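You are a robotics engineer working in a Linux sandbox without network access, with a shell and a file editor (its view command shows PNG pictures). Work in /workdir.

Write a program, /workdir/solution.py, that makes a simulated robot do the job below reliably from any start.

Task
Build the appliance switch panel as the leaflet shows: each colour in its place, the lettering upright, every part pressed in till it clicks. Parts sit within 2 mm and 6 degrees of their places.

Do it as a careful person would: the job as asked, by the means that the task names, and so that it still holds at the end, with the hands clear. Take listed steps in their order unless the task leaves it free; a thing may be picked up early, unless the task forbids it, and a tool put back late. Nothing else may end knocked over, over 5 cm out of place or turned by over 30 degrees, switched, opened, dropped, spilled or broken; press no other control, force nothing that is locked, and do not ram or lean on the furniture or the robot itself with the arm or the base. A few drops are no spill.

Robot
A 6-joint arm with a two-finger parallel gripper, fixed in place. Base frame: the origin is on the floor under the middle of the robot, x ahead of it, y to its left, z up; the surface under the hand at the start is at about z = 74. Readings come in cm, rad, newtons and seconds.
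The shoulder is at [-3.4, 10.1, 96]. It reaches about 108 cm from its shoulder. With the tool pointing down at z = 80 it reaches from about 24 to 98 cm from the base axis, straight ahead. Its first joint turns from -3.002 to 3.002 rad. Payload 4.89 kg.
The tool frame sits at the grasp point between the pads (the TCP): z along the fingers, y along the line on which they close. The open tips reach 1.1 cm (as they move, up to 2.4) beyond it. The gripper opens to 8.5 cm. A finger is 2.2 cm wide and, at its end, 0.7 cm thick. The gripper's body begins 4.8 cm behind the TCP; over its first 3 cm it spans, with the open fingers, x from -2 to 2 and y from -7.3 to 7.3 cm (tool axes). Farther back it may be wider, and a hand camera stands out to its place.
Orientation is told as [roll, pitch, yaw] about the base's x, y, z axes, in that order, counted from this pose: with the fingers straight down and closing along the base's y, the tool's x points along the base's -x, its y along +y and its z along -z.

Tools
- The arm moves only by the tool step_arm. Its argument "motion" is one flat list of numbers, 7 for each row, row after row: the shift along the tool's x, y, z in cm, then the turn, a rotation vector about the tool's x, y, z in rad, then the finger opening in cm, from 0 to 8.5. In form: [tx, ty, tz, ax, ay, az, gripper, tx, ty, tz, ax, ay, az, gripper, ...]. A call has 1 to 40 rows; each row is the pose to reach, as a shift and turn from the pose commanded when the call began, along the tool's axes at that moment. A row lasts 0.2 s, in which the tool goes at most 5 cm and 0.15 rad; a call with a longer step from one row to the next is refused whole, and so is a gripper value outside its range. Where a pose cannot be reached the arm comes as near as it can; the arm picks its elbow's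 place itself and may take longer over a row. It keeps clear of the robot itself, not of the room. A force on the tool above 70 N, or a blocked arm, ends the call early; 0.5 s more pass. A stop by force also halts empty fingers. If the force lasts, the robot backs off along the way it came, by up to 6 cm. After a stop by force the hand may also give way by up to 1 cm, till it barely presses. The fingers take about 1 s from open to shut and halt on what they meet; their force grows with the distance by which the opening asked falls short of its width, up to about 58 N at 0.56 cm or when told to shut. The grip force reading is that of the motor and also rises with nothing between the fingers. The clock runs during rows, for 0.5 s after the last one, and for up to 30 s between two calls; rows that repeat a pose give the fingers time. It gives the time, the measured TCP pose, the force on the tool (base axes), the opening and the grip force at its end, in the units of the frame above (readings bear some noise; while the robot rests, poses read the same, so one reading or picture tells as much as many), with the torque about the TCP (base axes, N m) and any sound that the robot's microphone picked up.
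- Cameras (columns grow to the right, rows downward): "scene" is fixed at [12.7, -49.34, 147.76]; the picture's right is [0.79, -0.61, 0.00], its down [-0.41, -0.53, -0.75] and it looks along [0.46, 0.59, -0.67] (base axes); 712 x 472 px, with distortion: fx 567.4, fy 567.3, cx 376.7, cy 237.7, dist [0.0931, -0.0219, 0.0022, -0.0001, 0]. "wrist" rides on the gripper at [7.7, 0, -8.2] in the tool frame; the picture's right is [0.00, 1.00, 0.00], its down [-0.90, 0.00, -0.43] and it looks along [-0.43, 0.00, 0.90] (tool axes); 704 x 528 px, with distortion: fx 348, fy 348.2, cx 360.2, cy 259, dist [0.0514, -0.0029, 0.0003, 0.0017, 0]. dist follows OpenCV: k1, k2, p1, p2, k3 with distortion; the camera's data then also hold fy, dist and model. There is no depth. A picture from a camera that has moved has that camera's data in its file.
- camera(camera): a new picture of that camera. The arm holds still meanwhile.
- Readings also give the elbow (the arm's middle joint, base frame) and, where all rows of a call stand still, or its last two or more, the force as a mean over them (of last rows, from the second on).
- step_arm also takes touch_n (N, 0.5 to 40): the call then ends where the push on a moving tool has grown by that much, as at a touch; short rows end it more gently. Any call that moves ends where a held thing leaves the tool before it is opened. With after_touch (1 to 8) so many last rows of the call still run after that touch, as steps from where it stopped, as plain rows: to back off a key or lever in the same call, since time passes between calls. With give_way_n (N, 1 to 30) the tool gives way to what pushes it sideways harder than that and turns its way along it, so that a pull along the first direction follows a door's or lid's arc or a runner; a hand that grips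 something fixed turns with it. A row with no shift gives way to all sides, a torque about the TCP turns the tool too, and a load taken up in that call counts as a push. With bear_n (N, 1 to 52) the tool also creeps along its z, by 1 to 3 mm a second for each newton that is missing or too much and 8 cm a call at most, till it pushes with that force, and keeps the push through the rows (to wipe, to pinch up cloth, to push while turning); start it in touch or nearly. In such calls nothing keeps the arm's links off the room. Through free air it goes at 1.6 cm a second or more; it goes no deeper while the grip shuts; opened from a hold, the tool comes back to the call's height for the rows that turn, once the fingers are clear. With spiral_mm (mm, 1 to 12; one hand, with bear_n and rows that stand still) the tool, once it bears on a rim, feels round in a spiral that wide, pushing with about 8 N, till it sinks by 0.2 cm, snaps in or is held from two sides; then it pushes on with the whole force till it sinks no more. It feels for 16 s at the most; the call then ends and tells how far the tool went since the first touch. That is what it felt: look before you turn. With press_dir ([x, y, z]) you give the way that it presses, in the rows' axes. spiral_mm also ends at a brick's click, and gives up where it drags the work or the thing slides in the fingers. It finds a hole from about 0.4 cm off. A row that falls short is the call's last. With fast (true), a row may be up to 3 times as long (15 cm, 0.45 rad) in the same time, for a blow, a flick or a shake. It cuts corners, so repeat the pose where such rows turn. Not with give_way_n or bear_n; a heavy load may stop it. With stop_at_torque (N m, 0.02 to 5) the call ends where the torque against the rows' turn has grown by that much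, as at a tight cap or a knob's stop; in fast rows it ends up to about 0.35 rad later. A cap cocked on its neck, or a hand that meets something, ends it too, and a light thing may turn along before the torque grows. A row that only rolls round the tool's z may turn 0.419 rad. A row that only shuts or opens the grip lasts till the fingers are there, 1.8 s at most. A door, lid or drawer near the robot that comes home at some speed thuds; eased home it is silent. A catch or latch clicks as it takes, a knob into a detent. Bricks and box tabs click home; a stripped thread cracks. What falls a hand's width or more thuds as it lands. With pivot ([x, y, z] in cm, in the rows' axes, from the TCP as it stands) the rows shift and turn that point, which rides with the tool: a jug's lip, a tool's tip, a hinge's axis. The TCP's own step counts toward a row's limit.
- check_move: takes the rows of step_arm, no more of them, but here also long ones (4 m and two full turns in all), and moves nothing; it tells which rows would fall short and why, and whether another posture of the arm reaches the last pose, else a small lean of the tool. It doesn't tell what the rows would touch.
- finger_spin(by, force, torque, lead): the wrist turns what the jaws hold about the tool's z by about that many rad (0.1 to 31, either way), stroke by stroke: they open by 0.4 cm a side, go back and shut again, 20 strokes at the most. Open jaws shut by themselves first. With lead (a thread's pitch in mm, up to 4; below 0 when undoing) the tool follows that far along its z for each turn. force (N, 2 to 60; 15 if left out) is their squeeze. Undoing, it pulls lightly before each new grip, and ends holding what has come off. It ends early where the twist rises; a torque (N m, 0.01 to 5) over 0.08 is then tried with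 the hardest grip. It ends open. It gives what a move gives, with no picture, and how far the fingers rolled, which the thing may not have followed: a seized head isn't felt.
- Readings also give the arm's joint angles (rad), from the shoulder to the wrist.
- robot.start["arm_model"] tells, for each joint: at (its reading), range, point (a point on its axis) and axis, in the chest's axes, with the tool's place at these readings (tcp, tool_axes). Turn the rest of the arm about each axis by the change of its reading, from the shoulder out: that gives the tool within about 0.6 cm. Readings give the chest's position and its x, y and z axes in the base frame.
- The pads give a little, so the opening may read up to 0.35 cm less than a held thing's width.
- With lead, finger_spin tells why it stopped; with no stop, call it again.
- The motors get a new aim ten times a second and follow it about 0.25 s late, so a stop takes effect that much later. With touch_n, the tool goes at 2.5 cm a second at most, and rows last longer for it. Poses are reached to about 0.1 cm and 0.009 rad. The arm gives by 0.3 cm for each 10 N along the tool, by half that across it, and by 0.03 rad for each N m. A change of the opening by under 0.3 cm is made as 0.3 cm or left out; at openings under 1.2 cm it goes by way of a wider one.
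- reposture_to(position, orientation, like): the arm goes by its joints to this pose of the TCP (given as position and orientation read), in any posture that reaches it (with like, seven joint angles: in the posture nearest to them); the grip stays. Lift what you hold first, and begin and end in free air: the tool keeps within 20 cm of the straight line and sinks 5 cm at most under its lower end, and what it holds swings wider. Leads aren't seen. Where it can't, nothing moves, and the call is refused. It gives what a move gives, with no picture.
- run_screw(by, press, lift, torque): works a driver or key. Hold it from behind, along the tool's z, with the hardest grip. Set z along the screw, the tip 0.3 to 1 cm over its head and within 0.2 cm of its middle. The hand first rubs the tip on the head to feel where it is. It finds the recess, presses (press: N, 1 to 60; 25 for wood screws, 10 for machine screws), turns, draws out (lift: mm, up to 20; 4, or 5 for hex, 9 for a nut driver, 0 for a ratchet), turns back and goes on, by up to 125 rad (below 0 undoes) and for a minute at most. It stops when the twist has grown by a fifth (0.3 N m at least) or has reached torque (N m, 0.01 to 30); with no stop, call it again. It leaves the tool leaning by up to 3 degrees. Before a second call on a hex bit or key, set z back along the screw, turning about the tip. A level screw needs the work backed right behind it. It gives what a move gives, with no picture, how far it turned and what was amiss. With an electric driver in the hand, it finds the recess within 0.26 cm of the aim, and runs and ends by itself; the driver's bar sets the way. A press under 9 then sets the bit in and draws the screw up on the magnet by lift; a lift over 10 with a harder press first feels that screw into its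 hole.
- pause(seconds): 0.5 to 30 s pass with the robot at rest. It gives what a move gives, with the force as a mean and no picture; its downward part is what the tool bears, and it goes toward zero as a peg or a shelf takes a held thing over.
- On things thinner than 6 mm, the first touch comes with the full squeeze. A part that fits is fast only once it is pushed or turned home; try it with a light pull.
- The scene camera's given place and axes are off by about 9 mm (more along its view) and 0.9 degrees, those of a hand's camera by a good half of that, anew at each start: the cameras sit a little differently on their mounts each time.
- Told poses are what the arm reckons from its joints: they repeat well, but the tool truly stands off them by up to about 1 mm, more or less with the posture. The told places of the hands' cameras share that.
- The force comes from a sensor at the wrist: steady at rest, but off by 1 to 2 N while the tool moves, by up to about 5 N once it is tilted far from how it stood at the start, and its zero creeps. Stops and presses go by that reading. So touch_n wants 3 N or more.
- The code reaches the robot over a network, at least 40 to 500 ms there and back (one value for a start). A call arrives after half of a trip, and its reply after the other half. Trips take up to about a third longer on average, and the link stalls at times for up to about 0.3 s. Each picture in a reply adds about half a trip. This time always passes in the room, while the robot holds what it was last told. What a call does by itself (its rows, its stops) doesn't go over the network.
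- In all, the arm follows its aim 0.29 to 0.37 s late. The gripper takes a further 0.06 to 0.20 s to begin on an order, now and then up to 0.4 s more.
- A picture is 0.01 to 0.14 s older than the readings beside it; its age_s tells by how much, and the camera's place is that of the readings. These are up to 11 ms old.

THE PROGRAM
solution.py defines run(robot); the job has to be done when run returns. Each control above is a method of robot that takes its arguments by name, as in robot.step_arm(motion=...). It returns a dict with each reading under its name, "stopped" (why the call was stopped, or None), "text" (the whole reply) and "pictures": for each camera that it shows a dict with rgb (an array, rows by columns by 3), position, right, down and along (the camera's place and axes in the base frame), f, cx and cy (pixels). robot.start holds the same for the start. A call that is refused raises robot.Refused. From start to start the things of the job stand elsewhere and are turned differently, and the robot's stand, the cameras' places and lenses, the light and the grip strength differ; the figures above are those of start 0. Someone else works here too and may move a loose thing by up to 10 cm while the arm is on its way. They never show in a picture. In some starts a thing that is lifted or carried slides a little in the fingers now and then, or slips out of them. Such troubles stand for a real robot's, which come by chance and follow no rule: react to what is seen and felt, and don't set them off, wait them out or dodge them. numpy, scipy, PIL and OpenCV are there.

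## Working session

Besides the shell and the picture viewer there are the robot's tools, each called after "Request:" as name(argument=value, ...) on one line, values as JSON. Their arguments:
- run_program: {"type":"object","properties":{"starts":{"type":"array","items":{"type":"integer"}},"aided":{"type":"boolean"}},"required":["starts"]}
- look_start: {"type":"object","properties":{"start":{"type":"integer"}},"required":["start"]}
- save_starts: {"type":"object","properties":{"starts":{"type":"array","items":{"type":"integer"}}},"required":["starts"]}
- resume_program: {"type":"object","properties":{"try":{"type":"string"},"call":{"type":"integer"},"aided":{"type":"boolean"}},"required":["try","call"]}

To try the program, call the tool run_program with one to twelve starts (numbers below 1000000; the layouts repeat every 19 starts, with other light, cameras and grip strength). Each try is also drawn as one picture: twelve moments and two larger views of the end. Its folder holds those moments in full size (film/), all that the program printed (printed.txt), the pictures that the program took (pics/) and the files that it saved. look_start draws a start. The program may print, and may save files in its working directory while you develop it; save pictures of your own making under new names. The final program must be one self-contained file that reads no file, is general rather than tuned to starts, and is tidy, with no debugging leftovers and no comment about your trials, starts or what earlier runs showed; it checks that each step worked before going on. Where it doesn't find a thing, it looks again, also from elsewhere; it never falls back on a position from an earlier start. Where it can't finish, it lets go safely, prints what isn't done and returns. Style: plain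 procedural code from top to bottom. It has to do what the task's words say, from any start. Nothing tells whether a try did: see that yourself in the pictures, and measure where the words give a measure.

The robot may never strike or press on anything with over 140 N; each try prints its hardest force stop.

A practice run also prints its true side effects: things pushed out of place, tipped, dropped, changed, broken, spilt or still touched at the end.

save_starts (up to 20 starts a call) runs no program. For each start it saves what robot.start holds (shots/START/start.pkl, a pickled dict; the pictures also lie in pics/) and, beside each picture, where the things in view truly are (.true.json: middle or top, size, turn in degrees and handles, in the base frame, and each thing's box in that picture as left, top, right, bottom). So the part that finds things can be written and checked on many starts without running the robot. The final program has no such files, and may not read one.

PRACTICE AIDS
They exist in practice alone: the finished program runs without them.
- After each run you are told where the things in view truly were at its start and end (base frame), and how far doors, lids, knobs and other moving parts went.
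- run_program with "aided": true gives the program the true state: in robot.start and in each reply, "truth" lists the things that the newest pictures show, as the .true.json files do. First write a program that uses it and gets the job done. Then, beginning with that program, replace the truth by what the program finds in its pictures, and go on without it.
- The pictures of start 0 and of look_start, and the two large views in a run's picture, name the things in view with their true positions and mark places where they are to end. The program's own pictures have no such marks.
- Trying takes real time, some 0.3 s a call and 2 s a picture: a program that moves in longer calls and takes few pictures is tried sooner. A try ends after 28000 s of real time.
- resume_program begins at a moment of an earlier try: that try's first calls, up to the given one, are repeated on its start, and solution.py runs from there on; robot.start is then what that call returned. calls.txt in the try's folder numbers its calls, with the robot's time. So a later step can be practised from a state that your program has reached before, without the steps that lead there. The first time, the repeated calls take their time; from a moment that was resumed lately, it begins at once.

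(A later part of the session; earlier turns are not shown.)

Request:
run_program(starts=[20,21,26,27,28,29,30,31,32,33,34,35], aided=true)

```text
start 20: the program ran to its end; ended at 1063 s after 523 calls; force stops 0; side effects: none; picture: runs/016_start20/film.png
truly, at the start (base frame, cm): cable grommet middle [69.8, 29.7, 75.0], turned 85.0 degrees; cable grommet middle [84.8, 24.8, 75.0], turned 105.0 degrees; earth terminal block middle [89.5, 24.6, 74.7], turned -55.0 degrees; neutral terminal block middle [58.1, 26.4, 74.7], turned 125.0 degrees; grid frame middle [71.5, 46.0, 75.6], turned -90.0 degrees; oven switch module middle [62.3, -13.1, 75.2], turned -106.0 degrees; hob switch module middle [72.8, -16.4, 75.2], turned -90.0 degrees; fridge switch module middle [60.1, 0.4, 75.2], turned 32.0 degrees; dishwasher switch module middle [87.1, 16.7, 75.2], turned -21.0 degrees; dimmer module middle [53.8, 11.5, 75.2], turned 72.0 degrees; fan module middle [52.8, -21.3, 75.2], turned 72.0 degrees; microwave switch module middle [75.1, -26.8, 75.2], turned -164.0 degrees; fuse module middle [81.9, 32.2, 75.2], turned 0.0 degrees; cover plate middle [88.5, -7.0, 75.6], turned -90.0 degrees; fuse carrier middle [56.7, 21.4, 74.9], turned -42.0 degrees; control knob middle [74.8, 33.8, 74.7], turned -154.0 degrees
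truly, at the end (base frame, cm): oven switch module middle [75.6, 19.8, 79.3], turned -90.0 degrees; hob switch module middle [75.6, 17.3, 79.3], turned -90.0 degrees; fridge switch module middle [75.6, 14.7, 79.3], turned -90.0 degrees; dishwasher switch module middle [75.6, 12.2, 79.3], turned -90.0 degrees; dimmer module middle [69.4, 19.8, 79.6], turned -90.0 degrees; fan module middle [69.4, 17.3, 79.6], turned -90.0 degrees; microwave switch module middle [69.4, 14.7, 79.3], turned -90.0 degrees; fuse module middle [69.4, 12.2, 79.1], turned -90.0 degrees; cover plate middle [72.5, 16.0, 80.1], turned -90.0 degrees; fuse carrier middle [69.4, 12.2, 80.6], turned -90.0 degrees; control knob middle [69.4, 19.8, 81.5], turned -126.0 degrees; control knob middle [69.4, 17.3, 81.5], turned -71.0 degrees
 [0.04 0.03] [-1.0, -0.1, 1.5]
[1018 p93] STEP carrier
[1023 p94]  locate carrier [-15.82   5.33   0.01] up [ 0. -0.  1.] match 0.76 sight 1.00 [] pics 1
[1034 p95]  pick carrier [  0.  -0. -42.] w 2.42/2.38 open 3.8 False
[1037 p96]   held [-0.01  0.   -0.    0.    0.02 -0.  ] match 0.73 (77, 79) [(array([-0.06, -0.01, -0.02]), -89.0, 0)]
[1037 p96]   panel [0.03 0.02 0.02] lean [ -0.1   0.  -89.8]
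[1040 p96]    touch [-0.01  0.03  1.14  0.17 -0.06  0.27] F [-0.3, 0.5, 0.7]
[1043 p97]   held [-0.    0.    0.   -0.    0.02  0.  ] match 0.79 (77, 79) [(array([-0.03,  0.04, -0.04]), -90.0, 0)]
[1043 p97]   panel [0.01 0.01 0.03] lean [ -0.1   0.  -89.7]
[1046 p97]    touch [ 0.05 -0.07  0.9  -0.22  0.07 -0.34] F [1.4, -0.3, 2.0]
[1053 p97]   push [((0.92),[1.4,-0.3,2.0]),((0.87),7.8),((0.79),13.1),((0.63),17.2),((0.56),23.5),((0.1),22.8),((0.1),1.5)] click [ 0.02 -0.07] [4.0, -0.8, 1.5]
[1056 p97]  RECOVER held None 3.16 [-3.16 -3.79 14.27]
------------------------------------------------------------------------------------------------------------------------------------------------------------------------------------------------------------------------------------------------------------------------------------------------------------------------------------------------------------------------------------------------------------------------------------------------------------------------------------------------------------------------------------------------------------------------------------------------------------------------------------------------------------------------------------------------------------------------------------------------------------------------------------------------------------------------------------------------------------------------------------------------------------------------------------------------------------------------------------------------------------------------------------------------------------------------------------------------------------------------------------------------------------------------------------------------------------------------------------------------------------------------------------------------------------------------------------------------------------------------------------------------------------------------------------------------------------------------------------------------------------------------------------------------------------
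[1063 p97] END calls 426 real 856 cpu 46 None

start 21: the program ran to its end; ended at 946 s after 464 calls; force stops 0; side effects: none; picture: runs/016_start21/film.png
truly, at the start (base frame, cm): cable grommet middle [57.9, 27.5, 75.0], turned 39.0 degrees; cable grommet middle [42.0, 4.3, 75.0], turned 37.0 degrees; earth terminal block middle [71.0, 23.8, 74.7], turned 134.0 degrees; neutral terminal block middle [74.0, 36.5, 74.7], turned -31.0 degrees; grid frame middle [56.5, 41.0, 75.6], turned -90.0 degrees; oven switch module middle [52.4, -10.1, 75.2], turned -9.0 degrees; hob switch module middle [41.3, -3.6, 75.2], turned 11.0 degrees; fridge switch module middle [75.6, -25.4, 75.2], turned 1.0 degrees; dishwasher switch module middle [73.1, 12.2, 75.2], turned -37.0 degrees; dimmer module middle [47.3, -27.3, 75.2], turned -119.0 degrees; fan module middle [72.4, 1.2, 75.2], turned 125.0 degrees; microwave switch module middle [61.5, -15.0, 75.2], turned 167.0 degrees; fuse module middle [39.3, 11.7, 75.2], turned 19.0 degrees; cover plate middle [73.5, -12.0, 75.6], turned -90.0 degrees; fuse carrier middle [70.9, 40.8, 74.9], turned -65.0 degrees; control knob middle [71.0, 56.6, 74.7], turned 72.0 degrees
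truly, at the end (base frame, cm): oven switch module middle [60.6, 14.8, 79.3], turned -90.0 degrees; hob switch module middle [60.6, 12.3, 79.3], turned -90.0 degrees; fridge switch module middle [60.6, 9.7, 79.3], turned -90.0 degrees; dishwasher switch module middle [60.6, 7.2, 79.3], turned -90.0 degrees; dimmer module middle [54.4, 14.8, 79.6], turned -90.0 degrees; fan module middle [54.4, 12.3, 79.6], turned -90.0 degrees; microwave switch module middle [54.4, 9.7, 79.3], turned -90.0 degrees; fuse module middle [54.4, 7.2, 79.1], turned -90.0 degrees; cover plate middle [57.5, 11.0, 80.1], turned -90.0 degrees; fuse carrier middle [54.4, 7.2, 80.6], turned -90.0 degrees; control knob middle [54.4, 12.3, 81.5], turned 129.0 degrees; control knob middle [54.4, 14.8, 81.5], turned 82.0 degrees
 open 3.5 False
[898 p77]   held [-0.    0.   -0.    0.   -0.01 -0.  ] match 0.82 (45, 45) [(array([-0.01, -0.01, -0.05]), 129.0, 0)]
[898 p77]   panel [-0.01  0.01  0.03] lean [ 0.  0. 90.]
[906 p77]   push [((0.2),[1.6,3.1,4.6]),((0.19),13.5),((0.17),23.8),((0.04),30.1),((0.04),4.2)] click [0.05 0.05] [2.4, 2.3, 4.2]
[909 p77] STEP carrier
[913 p78]  locate carrier [13.38 29.77  0.01] up [0. 0. 1.] match 0.80 sight 1.00 [] pics 1
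[924 p79]  pick carrier [  0.  -0. 115.] w 2.40/2.38 open 3.8 False
[928 p80]   held [-0.02 -0.   -0.   -0.    0.01  0.  ] match 0.82 (62, 79) [(array([-0.  , -0.  , -0.08]), -90.0, 1)]
[928 p80]   panel [0.01 0.02 0.01] lean [ 0.   0.  89.9]
[931 p80]    touch [ 0.01  0.02  0.88 -0.25  0.2  -0.03] F [-0.4, 0.4, 2.7]
[937 p80]   push [((0.9),[-0.4,0.4,2.7]),((0.8),8.5),((0.67),12.7),((0.59),18.9),((0.11),18.6),((0.12),3.6)] click [-0.01  0.  ] [1.3, 0.3, 3.6]
[939 p80]  RECOVER held None 3.08 [-3.11 -3.84 14.2 ]
------------------------------------------------------------------------------------------------------------------------------------------------------------------------------------------------------------------------------------------------------------------------------------------------------------------------------------------------------------------------------------------------------------------------------------------------------------------------------------------------------------------------------------------------------------------------------------------------------------------------------------------------------------------------------------------------------------------------------------------------------------------------------------------------------------------------------------------------------------------------------------------------------------------------------------------------------------------------------------------------------------------------------------------------------------------------------------------------------------------------------------------------------------------------------------------------------------------------------------------------------------------------------------------------------------------------------------------------------------------------------------------------------------------------------------------------------------------------------------------------------------------------------------------------------------
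[946 p80] END calls 384 real 755 cpu 42 None

start 26: the program ran to its end; ended at 885 s after 464 calls; force stops 0; side effects: none; picture: runs/016_start26/film.png
truly, at the start (base frame, cm): cable grommet middle [87.5, 33.2, 75.0], turned 7.0 degrees; cable grommet middle [87.2, 1.4, 75.0], turned 159.0 degrees; earth terminal block middle [86.5, 10.3, 74.7], turned 9.0 degrees; neutral terminal block middle [87.2, 37.3, 74.7], turned 14.0 degrees; grid frame middle [71.5, 36.0, 75.6], turned -90.0 degrees; oven switch module middle [92.9, -32.9, 75.2], turned 128.0 degrees; hob switch module middle [53.1, 7.2, 75.2], turned 23.0 degrees; fridge switch module middle [62.5, -32.7, 75.2], turned -124.0 degrees; dishwasher switch module middle [50.5, -23.0, 75.2], turned 145.0 degrees; dimmer module middle [70.8, -22.5, 75.2], turned -7.0 degrees; fan module middle [55.7, -11.0, 75.2], turned -143.0 degrees; microwave switch module middle [63.9, -8.8, 75.2], turned -127.0 degrees; fuse module middle [82.4, -32.6, 75.2], turned 7.0 degrees; cover plate middle [88.5, -17.0, 75.6], turned -90.0 degrees; fuse carrier middle [72.9, 22.6, 74.9], turned -4.0 degrees; control knob middle [55.8, 19.4, 74.7], turned 28.0 degrees
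truly, at the end (base frame, cm): grid frame middle [72.5, 6.0, 79.1], turned -90.0 degrees; oven switch module middle [75.6, 9.8, 79.3], turned -90.0 degrees; hob switch module middle [75.6, 7.3, 79.3], turned -90.0 degrees; fridge switch module middle [75.6, 4.7, 79.3], turned -90.0 degrees; dishwasher switch module middle [75.6, 2.2, 79.3], turned -90.0 degrees; dimmer module middle [69.4, 9.8, 79.6], turned -90.0 degrees; fan module middle [69.4, 7.3, 79.6], turned -90.0 degrees; microwave switch module middle [69.4, 4.7, 79.3], turned -90.0 degrees; fuse module middle [69.4, 2.2, 79.1], turned -90.0 degrees; cover plate middle [72.5, 6.0, 80.1], turned -90.0 degrees; fuse carrier middle [69.4, 2.2, 80.7], turned -90.0 degrees; control knob middle [69.4, 7.3, 81.5], turned 91.0 degrees; control knob middle [69.4, 9.8, 81.5], turned -158.0 degrees
 -0.  1.] match 0.76 sight 1.00 [] pics 1
[855 p81]  pick carrier [  0.  -0. -13.] w 2.40/2.38 open 3.8 False
[858 p82]   held [-0.   -0.   -0.01 -0.   -0.13 -0.  ] match 0.85 (78, 79) [(array([-0.06, -0.03, -0.02]), -90.0, 0)]
[858 p82]   panel [-0.02  0.    0.06] lean [  0.1   0.  -90.1]
[861 p82]    touch [-0.09  0.    1.09 -0.17 -0.03  0.06] F [-0.4, -0.1, 1.2]
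[864 p83]   held [ 0.   -0.   -0.   -0.   -0.07 -0.  ] match 0.78 (78, 79) [(array([-0.11, -0.05, -0.01]), -90.0, 1)]
[864 p83]   panel [-0.01  0.03  0.03] lean [  0.2   0.  -90.2]
[866 p83]    touch [ 0.05 -0.05  1.04  0.1   0.37 -0.21] F [-0.5, 0.1, 0.6]
[874 p83]     move snap stopped in row 2: it sank and bears again, or is held from two sides; the commanded pose is now the measured one F [-0.9, 0.4, 1.8] w 2.4 [-3.1  -3.89  9.42]
[875 p83]   push [((0.17),[-0.9,0.4,1.8]),((0.17),0.9)] click [ 0.   -0.18] [-0.3, 0.5, 0.9]
[878 p83]  RECOVER held None 3.08 [-3.12 -3.91 14.4 ]
------------------------------------------------------------------------------------------------------------------------------------------------------------------------------------------------------------------------------------------------------------------------------------------------------------------------------------------------------------------------------------------------------------------------------------------------------------------------------------------------------------------------------------------------------------------------------------------------------------------------------------------------------------------------------------------------------------------------------------------------------------------------------------------------------------------------------------------------------------------------------------------------------------------------------------------------------------------------------------------------------------------------------------------------------------------------------------------------------------------------------------------------------------------------------------------------------------------------------------------------------------------------------------------------------------------------------------------------------------------------------------------------------------------------------------------------------------------------------------------------------------------------------------------------------------
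[885 p83] END calls 381 real 730 cpu 39 None

start 27: the program ran to its end; ended at 1241 s after 488 calls; force stops 0; side effects: none; picture: runs/016_start27/film.png
truly, at the start (base frame, cm): cable grommet middle [44.8, -3.7, 75.0], turned -37.0 degrees; cable grommet middle [62.6, 44.7, 75.0], turned 138.0 degrees; earth terminal block middle [74.6, 3.2, 74.7], turned 154.0 degrees; neutral terminal block middle [76.4, 35.2, 74.7], turned -154.0 degrees; grid frame middle [61.5, 31.0, 75.6], turned -90.0 degrees; oven switch module middle [43.6, -40.1, 75.2], turned 168.0 degrees; hob switch module middle [77.8, -1.9, 75.2], turned 179.0 degrees; fridge switch module middle [41.6, -16.0, 75.2], turned 31.0 degrees; dishwasher switch module middle [80.0, -8.7, 75.2], turned 59.0 degrees; dimmer module middle [71.9, -36.9, 75.2], turned -102.0 degrees; fan module middle [66.3, -23.2, 75.2], turned -179.0 degrees; microwave switch module middle [48.3, -12.5, 75.2], turned 21.0 degrees; fuse module middle [59.0, -15.7, 75.2], turned 25.0 degrees; cover plate middle [78.5, -22.0, 75.6], turned -90.0 degrees; fuse carrier middle [38.4, 19.8, 74.9], turned -28.0 degrees; control knob middle [75.8, 8.6, 74.7], turned -113.0 degrees
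truly, at the end (base frame, cm): cable grommet middle [60.5, 3.4, 75.7], turned -119.0 degrees; cable grommet middle [60.5, -1.4, 75.7], turned -159.0 degrees; earth terminal block middle [65.5, 3.8, 76.2], turned 90.0 degrees; neutral terminal block middle [65.5, -1.8, 76.2], turned -90.0 degrees; grid frame middle [62.6, 1.0, 79.5], turned -90.0 degrees; oven switch module middle [43.6, -40.1, 75.2], turned 168.0 degrees; hob switch module middle [77.8, -1.9, 75.2], turned 179.0 degrees; fridge switch module middle [41.6, -16.0, 75.2], turned 31.0 degrees; dishwasher switch module middle [80.0, -8.7, 75.2], turned 59.0 degrees; dimmer module middle [71.9, -36.9, 75.2], turned -102.0 degrees; fan module middle [66.3, -23.2, 75.2], turned -179.0 degrees; microwave switch module middle [48.3, -12.5, 75.2], turned 21.0 degrees; fuse module middle [59.0, -15.7, 75.2], turned 25.0 degrees; cover plate middle [78.5, -22.0, 75.6], turned -90.0 degrees; fuse carrier middle [38.4, 19.8, 74.9], turned -28.0 degrees; control knob middle [75.8, 8.6, 74.7], turned -113.0 degrees
, 3, -24), ('box', 0, 0), ('leaflet', 24, 13), ('stand', 16, -23), ('stand', -1, 30)]
[1227 p202] survey [('fuse', 4, 31), ('fuse', -40, -8), ('fuse', -40, 0), ('grommet', -39, -31), ('fuse', -42, 5), ('fuse', -42, 13), ('neutral block', -10, 68), ('neutral block', 27, 68), ('fan', -1, 65), ('fan', -41, -25), ('fuse', -40, -33), ('cover', 16, -23), ('oven', -19, -41), ('fan', -42, -14), ('fridge', -21, -17), ('microwave', -14, -14), ('carrier', -24, 19), ('knob', 18, 40), ('fuse', -4, -17), ('hob', 16, -3), ('dishwasher', 17, -10), ('knob', 13, 8), ('dimmer', 9, -38), ('fan', 4, -24), ('box', 0, 0), ('leaflet', 24, 13), ('stand', 16, -23), ('stand', -1, 30)]
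[1227 p202]  STUCK it was not found ['run', 'fit_part', 'fetch', 'locate']
Stopped at the frame: it was not found. Not fitted: frame, oven, hob, fridge, dishwasher, dimmer, fan, microwave, fuse, cover, knob, knob, carrier.
[1227 p202]  RECOVER held None 8.47 [ 11.26 -38.08  23.35]
------------------------------------------------------------------------------------------------------------------------------------------------------------------------------------------------------------------------------------------------------------------------------------------------------------------------------------------------------------------------------------------------------------------------------------------------------------------------------------------------------------------------------------------------------------------------------------------------------------------------------------------------------------------------------------------------------------------------------------------------------------------------------------------------------------------------------------------------------------------------------------------------------------------------------------------------------------------------------------------------------------------------------------------------------------------------------------------------------------------------------------------------------------------------------------------------------------------------------------------------------------------------------------------------------------------------------------------------------------------------------------------------------------------------------------------------------------------------------------------------------------------------------------------------------------
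[1241 p202] END calls 285 real 2544 cpu 1828 None

start 28: the program ran to its end; ended at 945 s after 470 calls; force stops 0; side effects: none; picture: runs/016_start28/film.png
truly, at the start (base frame, cm): cable grommet middle [78.5, 42.9, 75.0], turned -50.0 degrees; cable grommet middle [71.7, 27.6, 75.0], turned 91.0 degrees; earth terminal block middle [59.4, 18.8, 74.7], turned 178.0 degrees; neutral terminal block middle [75.2, 51.0, 74.7], turned -46.0 degrees; grid frame middle [61.5, 36.0, 75.6], turned -90.0 degrees; oven switch module middle [55.2, -23.8, 75.2], turned 66.0 degrees; hob switch module middle [35.0, -14.4, 75.2], turned 28.0 degrees; fridge switch module middle [57.9, -38.6, 75.2], turned 64.0 degrees; dishwasher switch module middle [46.3, -1.9, 75.2], turned 77.0 degrees; dimmer module middle [50.3, -9.3, 75.2], turned 11.0 degrees; fan module middle [62.8, -28.4, 75.2], turned 69.0 degrees; microwave switch module middle [38.2, -33.9, 75.2], turned 166.0 degrees; fuse module middle [74.2, -31.0, 75.2], turned -165.0 degrees; cover plate middle [78.5, -17.0, 75.6], turned -90.0 degrees; fuse carrier middle [73.5, 23.0, 74.9], turned 170.0 degrees; control knob middle [63.6, 51.3, 74.7], turned -168.0 degrees
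truly, at the end (base frame, cm): grid frame middle [62.5, 6.0, 79.1], turned -90.0 degrees; oven switch module middle [65.6, 9.8, 79.3], turned -90.0 degrees; hob switch module middle [65.6, 7.3, 79.3], turned -90.0 degrees; fridge switch module middle [65.6, 4.7, 79.3], turned -90.0 degrees; dishwasher switch module middle [65.6, 2.2, 79.3], turned -90.0 degrees; dimmer module middle [59.4, 9.8, 79.6], turned -90.0 degrees; fan module middle [59.4, 7.3, 79.6], turned -90.0 degrees; microwave switch module middle [59.4, 4.7, 79.3], turned -90.0 degrees; fuse module middle [59.4, 2.2, 79.1], turned -90.0 degrees; cover plate middle [62.5, 6.0, 80.1], turned -90.0 degrees; fuse carrier middle [59.4, 2.2, 80.6], turned 90.0 degrees; control knob middle [59.4, 7.3, 81.5], turned -101.0 degrees; control knob middle [59.4, 9.8, 81.5], turned -64.0 degrees
  0.03] up [-0. -0.  1.] match 0.81 sight 1.00 [] pics 1
[914 p81]  pick carrier [ -0.  -0. -10.] w 2.40/2.38 open 3.8 False
[918 p82]   held [ 0.34 -0.   -0.35  0.    2.47 -0.  ] match 0.44 (79, 79) [(array([-0.33,  0.02,  0.36]), 90.0, 0)]
[918 p82]   panel [-0.04  0.03  0.02] lean [ -2.5   0.  -90. ]
[921 p82]    touch [-0.02  0.01  1.45 -0.08 -0.14 -0.03] F [-0.2, 1.3, 1.4]
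[923 p83]   held [-0.36 -0.    0.41 -0.   -1.18  0.  ] match 0.70 (79, 79) [(array([ 0.06, -0.  , -0.04]), 90.0, 2)]
[925 p84]   held [-0.   -0.    0.   -0.   -0.01 -0.  ] match 0.77 (79, 79) [(array([-0.  , -0.01, -0.08]), 90.0, 1)]
[925 p84]   panel [-0.01  0.03  0.02] lean [ -1.3   0.  -89.9]
[928 p84]    touch [ 0.05 -0.1   0.82 -0.19  0.08 -0.09] F [0.2, 0.4, 2.6]
[934 p84]   push [((0.84),[0.2,0.4,2.6]),((0.79),8.4),((0.62),13.0),((0.56),19.4),((0.07),17.1),((0.08),3.4)] click [ 0.03 -0.09] [2.1, -1.4, 3.4]
[938 p84]  RECOVER held None 3.08 [-3.11 -3.69 14.35]
------------------------------------------------------------------------------------------------------------------------------------------------------------------------------------------------------------------------------------------------------------------------------------------------------------------------------------------------------------------------------------------------------------------------------------------------------------------------------------------------------------------------------------------------------------------------------------------------------------------------------------------------------------------------------------------------------------------------------------------------------------------------------------------------------------------------------------------------------------------------------------------------------------------------------------------------------------------------------------------------------------------------------------------------------------------------------------------------------------------------------------------------------------------------------------------------------------------------------------------------------------------------------------------------------------------------------------------------------------------------------------------------------------------------------------------------------------------------------------------------------------------------------------------------------------
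[944 p84] END calls 386 real 758 cpu 40 None

start 29: the program ran to its end; ended at 1161 s after 459 calls; force stops 0; side effects: none; picture: runs/016_start29/film.png
truly, at the start (base frame, cm): cable grommet middle [87.6, 2.9, 75.0], turned -158.0 degrees; cable grommet middle [56.5, 5.7, 75.0], turned -134.0 degrees; earth terminal block middle [69.9, -19.4, 74.7], turned 102.0 degrees; neutral terminal block middle [77.2, 10.1, 74.7], turned 109.0 degrees; grid frame middle [71.5, 26.0, 75.6], turned -90.0 degrees; oven switch module middle [62.5, -20.6, 75.2], turned -139.0 degrees; hob switch module middle [76.7, -22.0, 75.2], turned -87.0 degrees; fridge switch module middle [56.8, -14.1, 75.2], turned -74.0 degrees; dishwasher switch module middle [57.1, -7.2, 75.2], turned 13.0 degrees; dimmer module middle [61.0, -44.1, 75.2], turned 178.0 degrees; fan module middle [89.1, -5.7, 75.2], turned 26.0 degrees; microwave switch module middle [76.9, -29.0, 75.2], turned -41.0 degrees; fuse module middle [63.7, -50.3, 75.2], turned 48.0 degrees; cover plate middle [88.5, -27.0, 75.6], turned -90.0 degrees; fuse carrier middle [81.9, 19.5, 74.9], turned -39.0 degrees; control knob middle [64.6, 8.6, 74.7], turned 162.0 degrees
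truly, at the end (base frame, cm): oven switch module middle [75.6, -0.2, 79.3], turned -90.0 degrees; hob switch module middle [75.6, -2.7, 79.3], turned -90.0 degrees; fridge switch module middle [75.6, -5.2, 79.3], turned -90.0 degrees; dishwasher switch module middle [75.6, -7.8, 79.3], turned -90.0 degrees; dimmer module middle [69.4, -0.2, 79.6], turned -90.0 degrees; fan module middle [69.4, -2.7, 79.6], turned -90.0 degrees; microwave switch module middle [69.4, -5.2, 79.3], turned -90.0 degrees; fuse module middle [69.4, -7.8, 79.1], turned -90.0 degrees; cover plate middle [72.5, -4.0, 80.1], turned -90.0 degrees; fuse carrier middle [69.4, -7.8, 80.6], turned -90.0 degrees; control knob middle [69.4, -0.2, 81.5], turned 151.0 degrees; control knob middle [69.4, -2.7, 81.5], turned 146.0 degrees
4,  0.1 ,  2.13]), 151.0, 0)]
[1099 p76]   panel [0.   0.03 0.06] lean [-0.  0. 90.]
[1104 p76]     SLID knob [ 0.01  0.02 -2.06] tilt 0 call 3 at [-3.04  1.29  9.85] w 2.05
[1111 p76]   push [((0.2),[-0.5,0.2,3.9]),((0.19),11.3),((0.18),17.4),((0.05),24.5),((0.05),0.7)] click [0.03 0.02] [0.3, -0.4, 0.7]
[1114 p76] STEP carrier
[1119 p77]  locate carrier [ 9.4  23.47  0.04] up [ 0. -0.  1.] match 0.90 sight 1.00 [] pics 1
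[1132 p78]  pick carrier [ -0.  -0. -38.] w 2.39/2.38 open 3.8 False
[1136 p79]   held [ 0.    0.   -0.   -0.    0.15  0.  ] match 0.80 (76, 79) [(array([0.01, 0.03, 0.02]), -90.0, 0)]
[1136 p79]   panel [0.01 0.02 0.02] lean [ -0.2   0.  -90.1]
[1141 p79]    touch [-0.01 -0.09  0.89  0.04 -0.12  0.1 ] F [-0.9, 0.1, 2.1]
[1149 p79]   push [((0.91),[-0.9,0.1,2.1]),((0.86),7.7),((0.7),11.3),((0.62),17.2),((0.16),15.0),((0.17),0.9)] click [ 0.01 -0.1 ] [0.5, -0.4, 0.9]
[1152 p79]  RECOVER held None 3.08 [-3.09 -3.81 14.29]
------------------------------------------------------------------------------------------------------------------------------------------------------------------------------------------------------------------------------------------------------------------------------------------------------------------------------------------------------------------------------------------------------------------------------------------------------------------------------------------------------------------------------------------------------------------------------------------------------------------------------------------------------------------------------------------------------------------------------------------------------------------------------------------------------------------------------------------------------------------------------------------------------------------------------------------------------------------------------------------------------------------------------------------------------------------------------------------------------------------------------------------------------------------------------------------------------------------------------------------------------------------------------------------------------------------------------------------------------------------------------------------------------------------------------------------------------------------------------------------------------------------------------------------------------------
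[1161 p79] END calls 380 real 889 cpu 39 None

start 30: the program ran to its end; ended at 902 s after 431 calls; force stops 0; side effects: none; picture: runs/016_start30/film.png
truly, at the start (base frame, cm): cable grommet middle [62.8, 27.0, 75.0], turned -132.0 degrees; cable grommet middle [81.0, 46.3, 75.0], turned 29.0 degrees; earth terminal block middle [83.3, 15.2, 74.7], turned 147.0 degrees; neutral terminal block middle [78.5, 28.8, 74.7], turned 124.0 degrees; grid frame middle [66.5, 41.0, 75.6], turned -90.0 degrees; oven switch module middle [51.4, -6.2, 75.2], turned -114.0 degrees; hob switch module middle [59.5, -2.9, 75.2], turned -78.0 degrees; fridge switch module middle [70.5, -8.9, 75.2], turned -121.0 degrees; dishwasher switch module middle [58.9, -31.3, 75.2], turned 130.0 degrees; dimmer module middle [68.8, -24.2, 75.2], turned 102.0 degrees; fan module middle [40.3, -11.8, 75.2], turned -71.0 degrees; microwave switch module middle [48.6, 7.0, 75.2], turned -64.0 degrees; fuse module middle [62.1, -22.4, 75.2], turned 40.0 degrees; cover plate middle [83.5, -12.0, 75.6], turned -90.0 degrees; fuse carrier middle [84.4, 9.0, 74.9], turned 101.0 degrees; control knob middle [85.6, 26.0, 74.7], turned 8.0 degrees
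truly, at the end (base frame, cm): oven switch module middle [70.6, 14.8, 79.3], turned -90.0 degrees; hob switch module middle [70.6, 12.3, 79.3], turned -90.0 degrees; fridge switch module middle [70.6, 9.7, 79.3], turned -90.0 degrees; dishwasher switch module middle [70.6, 7.2, 79.3], turned -90.0 degrees; dimmer module middle [64.4, 14.8, 79.6], turned -90.0 degrees; fan module middle [64.4, 12.3, 79.6], turned -90.0 degrees; microwave switch module middle [64.4, 9.7, 79.3], turned -90.0 degrees; fuse module middle [64.4, 7.2, 79.1], turned -90.0 degrees; cover plate middle [67.5, 11.0, 80.1], turned -90.0 degrees; fuse carrier middle [64.4, 7.2, 80.6], turned 90.0 degrees; control knob middle [64.4, 12.3, 81.5], turned 68.0 degrees; control knob middle [64.4, 14.8, 81.5], turned -130.0 degrees
0. 30.] w 2.06/2.10 open 3.5 False
[852 p74]   held [-0.  0.  0.  0.  0. -0.] match 0.82 (44, 46) [(array([-0.03,  0.04, -0.05]), 68.0, 0)]
[852 p74]   panel [0.01 0.01 0.03] lean [ 0.   0.  90.1]
[861 p74]   push [((0.21),[-0.6,1.1,4.7]),((0.2),12.0),((0.18),21.3),((0.08),26.5),((0.08),0.7)] click [ 0.04 -0.01] [0.0, 1.0, 0.7]
[864 p74] STEP carrier
[869 p75]  locate carrier [16.89 -2.01  0.04] up [ 0. -0.  1.] match 0.76 sight 1.00 [] pics 1
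[880 p76]  pick carrier [  0.  -0. -78.] w 2.42/2.38 open 3.8 False
[883 p77]   held [ 0.   -0.   -0.   -0.    0.17  0.  ] match 0.88 (64, 79) [(array([-0.02, -0.01, -0.06]), 90.0, 0)]
[883 p77]   panel [0.01 0.04 0.01] lean [ -0.2   0.  -90. ]
[887 p77]    touch [ 0.   -0.1   0.86  0.08 -0.15 -0.22] F [0.0, 0.8, 2.0]
[892 p77]   push [((0.88),[0.0,0.8,2.0]),((0.79),8.0),((0.61),12.3),((0.16),8.3),((0.16),1.9)] click [ 0.02 -0.08] [2.2, -1.1, 1.9]
[894 p77]  RECOVER held None 3.15 [-3.13 -3.74 14.29]
------------------------------------------------------------------------------------------------------------------------------------------------------------------------------------------------------------------------------------------------------------------------------------------------------------------------------------------------------------------------------------------------------------------------------------------------------------------------------------------------------------------------------------------------------------------------------------------------------------------------------------------------------------------------------------------------------------------------------------------------------------------------------------------------------------------------------------------------------------------------------------------------------------------------------------------------------------------------------------------------------------------------------------------------------------------------------------------------------------------------------------------------------------------------------------------------------------------------------------------------------------------------------------------------------------------------------------------------------------------------------------------------------------------------------------------------------------------------------------------------------------------------------------------------------------
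[902 p77] END calls 354 real 722 cpu 36 None

start 31: the program ran to its end; ended at 1026 s after 459 calls; force stops 0; side effects: none; picture: runs/016_start31/film.png
truly, at the start (base frame, cm): cable grommet middle [81.2, 10.2, 75.0], turned -73.0 degrees; cable grommet middle [87.5, 10.1, 75.0], turned -7.0 degrees; earth terminal block middle [85.3, 49.2, 74.7], turned -111.0 degrees; neutral terminal block middle [62.8, 26.1, 74.7], turned -147.0 degrees; grid frame middle [66.5, 41.0, 75.6], turned -90.0 degrees; oven switch module middle [62.0, -7.6, 75.2], turned 90.0 degrees; hob switch module middle [64.2, -18.2, 75.2], turned 97.0 degrees; fridge switch module middle [84.3, -31.1, 75.2], turned 154.0 degrees; dishwasher switch module middle [52.6, 5.6, 75.2], turned 32.0 degrees; dimmer module middle [50.5, -9.1, 75.2], turned 138.0 degrees; fan module middle [66.2, -26.2, 75.2], turned 140.0 degrees; microwave switch module middle [86.3, 2.6, 75.2], turned -104.0 degrees; fuse module middle [70.1, -7.5, 75.2], turned 26.0 degrees; cover plate middle [83.5, -12.0, 75.6], turned -90.0 degrees; fuse carrier middle [76.4, 53.2, 74.9], turned -21.0 degrees; control knob middle [51.2, 15.0, 74.7], turned 132.0 degrees
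truly, at the end (base frame, cm): oven switch module middle [70.6, 14.8, 79.3], turned -90.0 degrees; hob switch module middle [70.6, 12.3, 79.3], turned -90.0 degrees; fridge switch module middle [70.6, 9.7, 79.3], turned -90.0 degrees; dishwasher switch module middle [70.6, 7.2, 79.3], turned -90.0 degrees; dimmer module middle [64.4, 14.8, 79.6], turned -90.0 degrees; fan module middle [64.4, 12.3, 79.6], turned -90.0 degrees; microwave switch module middle [64.4, 9.7, 79.3], turned -90.0 degrees; fuse module middle [64.4, 7.2, 79.1], turned -90.0 degrees; cover plate middle [67.5, 11.0, 80.1], turned -90.0 degrees; fuse carrier middle [64.4, 7.2, 80.6], turned -90.0 degrees; control knob middle [64.4, 14.8, 81.5], turned -162.0 degrees; control knob middle [64.4, 12.3, 81.5], turned -33.0 degrees
42, -0.18,  2.14]), -162.0, 0)]
[970 p74]   panel [0.02 0.01 0.02] lean [ 0.   0.  89.8]
[974 p74]     SLID knob [-0.07  0.27 -2.09] tilt 0 call 3 at [-3.02  1.22  9.92] w 2.03
[980 p74]   push [((0.25),[-0.4,-0.1,5.8]),((0.23),12.7),((0.21),21.8),((0.1),27.5),((0.11),1.7)] click [0.03 0.02] [0.1, 0.1, 1.7]
[984 p74] STEP carrier
[988 p75]  locate carrier [ 8.95 42.2   0.05] up [ 0. -0.  1.] match 0.78 sight 1.00 [] pics 1
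[1000 p76]  pick carrier [  0.  -0. -21.] w 2.42/2.38 open 3.8 False
[1004 p77]   held [ 0.    0.    0.    0.    0.07 -0.  ] match 0.76 (79, 79) [(array([0.01, 0.02, 0.05]), -90.0, 0)]
[1004 p77]   panel [0.   0.01 0.04] lean [ -0.1   0.  -90.4]
[1008 p77]    touch [ 0.03 -0.02  0.92 -0.13  0.09 -0.12] F [-0.2, -0.5, 2.7]
[1015 p77]   push [((0.94),[-0.2,-0.5,2.7]),((0.84),8.0),((0.7),11.7),((0.6),18.5),((0.14),16.0),((0.14),3.1)] click [ 0.04 -0.03] [0.0, 0.1, 3.1]
[1018 p77]  RECOVER held None 3.15 [-3.15 -3.74 14.31]
------------------------------------------------------------------------------------------------------------------------------------------------------------------------------------------------------------------------------------------------------------------------------------------------------------------------------------------------------------------------------------------------------------------------------------------------------------------------------------------------------------------------------------------------------------------------------------------------------------------------------------------------------------------------------------------------------------------------------------------------------------------------------------------------------------------------------------------------------------------------------------------------------------------------------------------------------------------------------------------------------------------------------------------------------------------------------------------------------------------------------------------------------------------------------------------------------------------------------------------------------------------------------------------------------------------------------------------------------------------------------------------------------------------------------------------------------------------------------------------------------------------------------------------------------------
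[1026 p77] END calls 382 real 807 cpu 37 None

start 32: the program ran to its end; ended at 1005 s after 482 calls; force stops 0; side effects: none; picture: runs/016_start32/film.png
truly, at the start (base frame, cm): cable grommet middle [71.3, 34.7, 75.0], turned -127.0 degrees; cable grommet middle [74.0, 29.1, 75.0], turned 69.0 degrees; earth terminal block middle [56.0, 25.0, 74.7], turned -96.0 degrees; neutral terminal block middle [72.9, 45.8, 74.7], turned -168.0 degrees; grid frame middle [56.5, 41.0, 75.6], turned -90.0 degrees; oven switch module middle [36.4, -10.4, 75.2], turned 115.0 degrees; hob switch module middle [50.2, -14.2, 75.2], turned 28.0 degrees; fridge switch module middle [64.6, -25.7, 75.2], turned -172.0 degrees; dishwasher switch module middle [71.1, 1.2, 75.2], turned 59.0 degrees; dimmer module middle [59.0, -18.1, 75.2], turned -20.0 degrees; fan module middle [34.9, 3.2, 75.2], turned -91.0 degrees; microwave switch module middle [71.8, 19.2, 75.2], turned 126.0 degrees; fuse module middle [52.0, -22.4, 75.2], turned -146.0 degrees; cover plate middle [73.5, -12.0, 75.6], turned -90.0 degrees; fuse carrier middle [71.1, 12.9, 74.9], turned 88.0 degrees; control knob middle [44.1, 12.0, 74.7], turned -64.0 degrees
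truly, at the end (base frame, cm): oven switch module middle [60.6, 14.9, 79.3], turned -90.0 degrees; hob switch module middle [60.6, 12.3, 79.3], turned -91.0 degrees; fridge switch module middle [60.6, 9.8, 79.3], turned -90.0 degrees; dishwasher switch module middle [60.6, 7.3, 79.3], turned -90.0 degrees; dimmer module middle [54.4, 14.9, 79.6], turned -90.0 degrees; fan module middle [54.4, 12.4, 79.6], turned -90.0 degrees; microwave switch module middle [54.4, 9.8, 79.3], turned -90.0 degrees; fuse module middle [54.4, 7.3, 79.1], turned -90.0 degrees; cover plate middle [57.5, 11.1, 80.1], turned -90.0 degrees; fuse carrier middle [54.4, 7.3, 80.6], turned 90.0 degrees; control knob middle [54.4, 14.9, 81.5], turned 15.0 degrees; control knob middle [54.4, 12.4, 81.5], turned 166.0 degrees
.09  1.24  9.93] w 2.09
[960 p82]    touch [ 0.02  0.    0.34 -0.24  0.11  0.03] F [-0.1, 0.3, 0.6]
[965 p82]     SLID knob [-0.02  0.03 -0.28] tilt 0 call 7 at [-3.06  1.22  9.75] w 2.09
[965 p82]   push [((0.36),[-0.1,0.3,0.6]),((0.33),9.4),((0.3),17.5),((0.18),23.1),((0.18),3.0)] click [ 0.05 -0.02] [-0.6, 0.1, 3.0]
[967 p82] STEP carrier
[972 p83]  locate carrier [13.52  1.93  0.09] up [-0.  0.  1.] match 0.82 sight 1.00 [] pics 1
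[983 p84]  pick carrier [ 0.  0. 88.] w 2.41/2.38 open 3.8 False
[986 p85]   held [-0.03 -0.    0.01 -0.   -0.09  0.  ] match 0.80 (76, 79) [(array([-0.04, -0.  , -0.01]), 90.0, 0)]
[986 p85]   panel [-0.04  0.    0.01] lean [-0.1  0.  89.8]
[989 p85]    touch [ 0.07 -0.06  0.95  0.22 -0.15 -0.02] F [0.1, 0.3, 2.6]
[995 p85]   push [((0.97),[0.1,0.3,2.6]),((0.9),8.8),((0.74),11.4),((0.65),19.5),((0.2),17.1),((0.2),0.3)] click [ 0.09 -0.08] [0.2, 0.0, 0.3]
[998 p85]  RECOVER held None 3.17 [-3.1  -3.6  14.34]
------------------------------------------------------------------------------------------------------------------------------------------------------------------------------------------------------------------------------------------------------------------------------------------------------------------------------------------------------------------------------------------------------------------------------------------------------------------------------------------------------------------------------------------------------------------------------------------------------------------------------------------------------------------------------------------------------------------------------------------------------------------------------------------------------------------------------------------------------------------------------------------------------------------------------------------------------------------------------------------------------------------------------------------------------------------------------------------------------------------------------------------------------------------------------------------------------------------------------------------------------------------------------------------------------------------------------------------------------------------------------------------------------------------------------------------------------------------------------------------------------------------------------------------------------------
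[1005 p85] END calls 397 real 804 cpu 38 None

start 33: the program ran to its end; ended at 959 s after 443 calls; force stops 0; side effects: none; picture: runs/016_start33/film.png
truly, at the start (base frame, cm): cable grommet middle [75.7, 43.4, 75.0], turned -104.0 degrees; cable grommet middle [44.8, 11.6, 75.0], turned 162.0 degrees; earth terminal block middle [49.1, 26.1, 74.7], turned 177.0 degrees; neutral terminal block middle [74.7, 27.1, 74.7], turned 156.0 degrees; grid frame middle [61.5, 41.0, 75.6], turned -90.0 degrees; oven switch module middle [61.0, -12.1, 75.2], turned 12.0 degrees; hob switch module middle [64.0, -30.3, 75.2], turned -60.0 degrees; fridge switch module middle [76.5, 8.9, 75.2], turned -111.0 degrees; dishwasher switch module middle [47.6, 2.8, 75.2], turned 172.0 degrees; dimmer module middle [50.0, -6.9, 75.2], turned 63.0 degrees; fan module middle [35.7, -22.3, 75.2], turned 174.0 degrees; microwave switch module middle [41.9, -13.0, 75.2], turned -86.0 degrees; fuse module middle [66.9, -8.1, 75.2], turned 166.0 degrees; cover plate middle [78.5, -12.0, 75.6], turned -90.0 degrees; fuse carrier middle [74.5, 35.6, 74.9], turned 177.0 degrees; control knob middle [72.3, 50.4, 74.7], turned 163.0 degrees
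truly, at the end (base frame, cm): oven switch module middle [65.6, 14.8, 79.3], turned -90.0 degrees; hob switch module middle [65.6, 12.3, 79.3], turned -90.0 degrees; fridge switch module middle [65.6, 9.8, 79.3], turned -90.0 degrees; dishwasher switch module middle [65.6, 7.2, 79.3], turned -90.0 degrees; dimmer module middle [59.4, 14.8, 79.6], turned -90.0 degrees; fan module middle [59.4, 12.3, 79.6], turned -90.0 degrees; microwave switch module middle [59.4, 9.8, 79.3], turned -90.0 degrees; fuse module middle [59.4, 7.2, 79.1], turned -90.0 degrees; cover plate middle [62.5, 11.0, 80.1], turned -90.0 degrees; fuse carrier middle [59.4, 7.2, 80.6], turned 90.0 degrees; control knob middle [59.4, 12.3, 81.5], turned -140.0 degrees; control knob middle [59.4, 14.8, 81.5], turned 137.0 degrees
05, 0.06, 0.02]), -140.0, 0)]
[905 p74]   panel [ 0.02 -0.02  0.04] lean [ 0.   0.  90.2]
[909 p74]    touch [ 0.03  0.06  0.15  0.14  0.28 -0.08] F [0.7, -1.5, 0.4]
[916 p74]   push [((0.17),[0.7,-1.5,0.4]),((0.16),6.9),((0.14),16.8),((0.13),24.3),((0.03),30.7),((0.04),0.2)] click [0.03 0.02] [0.1, -1.7, 0.2]
[919 p74] STEP carrier
[923 p75]  locate carrier [11.95 24.65  0.  ] up [ 0. -0.  1.] match 0.76 sight 1.00 [] pics 1
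[934 p76]  pick carrier [ 0. -0. -3.] w 2.41/2.38 open 3.8 False
[938 p77]   held [ 0.01  0.   -0.    0.   -0.   -0.  ] match 0.62 (77, 79) [(array([ 0.01,  0.04, -0.01]), 90.0, 0)]
[938 p77]   panel [-0.01  0.01  0.04] lean [ -0.    0.1 -89.8]
[942 p77]    touch [ 0.04 -0.1   0.83 -0.1   0.11  0.04] F [1.2, -2.2, 1.6]
[948 p77]   push [((0.85),[1.2,-2.2,1.6]),((0.76),7.5),((0.61),11.4),((0.52),17.5),((0.09),15.9),((0.1),-1.4)] click [ 0.03 -0.09] [1.4, -3.9, -1.4]
[951 p77]  RECOVER held None 3.09 [-3.09 -3.8  14.3 ]
------------------------------------------------------------------------------------------------------------------------------------------------------------------------------------------------------------------------------------------------------------------------------------------------------------------------------------------------------------------------------------------------------------------------------------------------------------------------------------------------------------------------------------------------------------------------------------------------------------------------------------------------------------------------------------------------------------------------------------------------------------------------------------------------------------------------------------------------------------------------------------------------------------------------------------------------------------------------------------------------------------------------------------------------------------------------------------------------------------------------------------------------------------------------------------------------------------------------------------------------------------------------------------------------------------------------------------------------------------------------------------------------------------------------------------------------------------------------------------------------------------------------------------------------------------
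[959 p77] END calls 366 real 763 cpu 34 None

start 34: the program ran to its end; ended at 910 s after 446 calls; force stops 0; side effects: none; picture: runs/016_start34/film.png
truly, at the start (base frame, cm): cable grommet middle [71.8, 1.8, 75.0], turned 72.0 degrees; cable grommet middle [61.8, -7.9, 75.0], turned -125.0 degrees; earth terminal block middle [69.8, 29.6, 74.7], turned 117.0 degrees; neutral terminal block middle [69.9, 18.1, 74.7], turned -151.0 degrees; grid frame middle [56.5, 36.0, 75.6], turned -90.0 degrees; oven switch module middle [47.8, -15.1, 75.2], turned 97.0 degrees; hob switch module middle [47.6, -28.6, 75.2], turned -22.0 degrees; fridge switch module middle [54.8, -22.7, 75.2], turned 174.0 degrees; dishwasher switch module middle [50.9, 21.0, 75.2], turned 51.0 degrees; dimmer module middle [36.0, 2.0, 75.2], turned -59.0 degrees; fan module middle [71.6, -3.7, 75.2], turned 94.0 degrees; microwave switch module middle [54.9, -13.7, 75.2], turned -145.0 degrees; fuse module middle [49.1, -35.5, 75.2], turned -26.0 degrees; cover plate middle [73.5, -17.0, 75.6], turned -90.0 degrees; fuse carrier middle [44.2, 2.6, 74.9], turned 138.0 degrees; control knob middle [74.8, 15.9, 74.7], turned 73.0 degrees
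truly, at the end (base frame, cm): grid frame middle [57.5, 6.0, 79.1], turned -90.0 degrees; oven switch module middle [60.6, 9.8, 79.3], turned -90.0 degrees; hob switch module middle [60.6, 7.3, 79.3], turned -90.0 degrees; fridge switch module middle [60.6, 4.8, 79.3], turned -90.0 degrees; dishwasher switch module middle [60.6, 2.2, 79.3], turned -90.0 degrees; dimmer module middle [54.4, 9.8, 79.6], turned -90.0 degrees; fan module middle [54.4, 7.3, 79.6], turned -90.0 degrees; microwave switch module middle [54.4, 4.7, 79.3], turned -90.0 degrees; fuse module middle [54.4, 2.2, 79.1], turned -90.0 degrees; cover plate middle [57.5, 6.0, 80.1], turned -90.0 degrees; fuse carrier middle [54.4, 2.2, 80.6], turned 90.0 degrees; control knob middle [54.4, 9.8, 81.5], turned 133.0 degrees; control knob middle [54.4, 7.3, 81.5], turned -156.0 degrees
ch 0.84 (46, 49) [(array([-2.53,  0.06,  2.17]), 133.0, 0)]
[862 p76]   panel [-0.01 -0.01  0.03] lean [ 0.  0. 90.]
[869 p76]     SLID knob [ 0.   -0.02 -2.26] tilt 0 call 9 at [-3.08  1.24  9.72] w 2.09
[869 p76]   push [((0.24),[-0.8,-1.3,6.1]),((0.23),12.5),((0.11),20.3),((0.12),0.2)] click [0.03 0.02] [1.0, -1.2, 0.2]
[872 p76] STEP carrier
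[877 p77]  locate carrier [-13.36  -3.4    0.02] up [ 0. -0.  1.] match 0.87 sight 1.00 [] pics 1
[888 p78]  pick carrier [ -0.  -0. -42.] w 2.39/2.38 open 3.8 False
[891 p79]   held [ 0.   0.   0.  -0.  -0.1  0. ] match 0.91 (77, 79) [(array([-0.02,  0.02, -0.07]), 90.0, 0)]
[891 p79]   panel [-0.01  0.05  0.  ] lean [  0.1   0.  -90. ]
[894 p79]    touch [-0.01 -0.07  0.7  -0.18 -0.31 -0.01] F [1.5, -2.0, -1.5]
[899 p79]   push [((0.72),[1.5,-2.0,-1.5]),((0.7),7.0),((0.57),11.1),((0.15),8.5),((0.15),-3.4)] click [ 0.01 -0.09] [0.6, -5.0, -3.4]
[902 p79]  RECOVER held None 3.08 [-3.16 -3.78 14.4 ]
------------------------------------------------------------------------------------------------------------------------------------------------------------------------------------------------------------------------------------------------------------------------------------------------------------------------------------------------------------------------------------------------------------------------------------------------------------------------------------------------------------------------------------------------------------------------------------------------------------------------------------------------------------------------------------------------------------------------------------------------------------------------------------------------------------------------------------------------------------------------------------------------------------------------------------------------------------------------------------------------------------------------------------------------------------------------------------------------------------------------------------------------------------------------------------------------------------------------------------------------------------------------------------------------------------------------------------------------------------------------------------------------------------------------------------------------------------------------------------------------------------------------------------------------------------
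[910 p79] END calls 367 real 733 cpu 39 None

start 35: the program ran to its end; ended at 944 s after 455 calls; force stops 0; side effects: none; picture: runs/016_start35/film.png
truly, at the start (base frame, cm): cable grommet middle [77.7, 38.1, 75.0], turned -22.0 degrees; cable grommet middle [85.0, 18.9, 75.0], turned -117.0 degrees; earth terminal block middle [79.5, 18.1, 74.7], turned -115.0 degrees; neutral terminal block middle [57.7, 24.7, 74.7], turned -172.0 degrees; grid frame middle [66.5, 41.0, 75.6], turned -90.0 degrees; oven switch module middle [59.5, -11.9, 75.2], turned -155.0 degrees; hob switch module middle [51.3, 6.8, 75.2], turned -165.0 degrees; fridge switch module middle [69.9, -32.8, 75.2], turned -171.0 degrees; dishwasher switch module middle [49.9, -11.5, 75.2], turned -53.0 degrees; dimmer module middle [64.6, -25.5, 75.2], turned 113.0 degrees; fan module middle [42.2, -6.6, 75.2], turned 150.0 degrees; microwave switch module middle [68.1, -6.0, 75.2], turned 137.0 degrees; fuse module middle [80.6, 25.0, 75.2], turned 30.0 degrees; cover plate middle [83.5, -12.0, 75.6], turned -90.0 degrees; fuse carrier middle [70.3, 61.1, 74.9], turned 96.0 degrees; control knob middle [81.4, 11.6, 74.7], turned -35.0 degrees
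truly, at the end (base frame, cm): oven switch module middle [70.6, 14.8, 79.3], turned -90.0 degrees; hob switch module middle [70.6, 12.3, 79.3], turned -89.0 degrees; fridge switch module middle [70.6, 9.8, 79.3], turned -90.0 degrees; dishwasher switch module middle [70.6, 7.2, 79.3], turned -90.0 degrees; dimmer module middle [64.4, 14.8, 79.6], turned -90.0 degrees; fan module middle [64.4, 12.3, 79.6], turned -90.0 degrees; microwave switch module middle [64.4, 9.8, 79.3], turned -90.0 degrees; fuse module middle [64.4, 7.2, 79.1], turned -90.0 degrees; cover plate middle [67.5, 11.0, 80.1], turned -90.0 degrees; fuse carrier middle [64.4, 7.2, 80.6], turned 91.0 degrees; control knob middle [64.4, 14.8, 81.5], turned 48.0 degrees; control knob middle [64.4, 12.3, 81.5], turned 155.0 degrees
tch 0.69 (45, 46) [(array([-2.5 , -0.08,  2.3 ]), 48.0, 0)]
[893 p76]   panel [ 0.01 -0.01  0.04] lean [-0.  0. 90.]
[897 p76]     SLID knob [-0.06  0.1  -2.28] tilt 0 call 3 at [-3.11  1.33  9.84] w 2.08
[902 p76]   push [((0.21),[2.4,1.7,4.8]),((0.2),12.2),((0.18),20.8),((0.06),25.6),((0.06),2.8)] click [0.02 0.04] [3.5, 1.5, 2.8]
[905 p76] STEP carrier
[910 p77]  locate carrier [ 2.74 50.07  0.03] up [0. 0. 1.] match 0.81 sight 1.00 [] pics 1
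[921 p78]  pick carrier [ 0. -0. 97.] w 2.41/2.38 open 3.8 False
[926 p79]   held [ 0.01 -0.   -0.01 -0.    0.03  0.  ] match 0.77 (78, 79) [(array([-0.07,  0.02,  0.05]), 91.0, 0)]
[926 p79]   panel [-0.01  0.    0.02] lean [ 0.   0.  90.1]
[929 p79]    touch [ 0.   -0.07  0.86 -0.15 -0.09  0.16] F [-0.2, 0.9, 2.2]
[934 p79]   push [((0.88),[-0.2,0.9,2.2]),((0.83),8.8),((0.59),11.2),((0.2),9.7),((0.2),0.7)] click [ 0.02 -0.06] [-0.9, -1.4, 0.7]
[936 p79]  RECOVER held None 3.08 [-3.09 -3.65 14.32]
------------------------------------------------------------------------------------------------------------------------------------------------------------------------------------------------------------------------------------------------------------------------------------------------------------------------------------------------------------------------------------------------------------------------------------------------------------------------------------------------------------------------------------------------------------------------------------------------------------------------------------------------------------------------------------------------------------------------------------------------------------------------------------------------------------------------------------------------------------------------------------------------------------------------------------------------------------------------------------------------------------------------------------------------------------------------------------------------------------------------------------------------------------------------------------------------------------------------------------------------------------------------------------------------------------------------------------------------------------------------------------------------------------------------------------------------------------------------------------------------------------------------------------------------------------
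[944 p79] END calls 376 real 752 cpu 40 None
```

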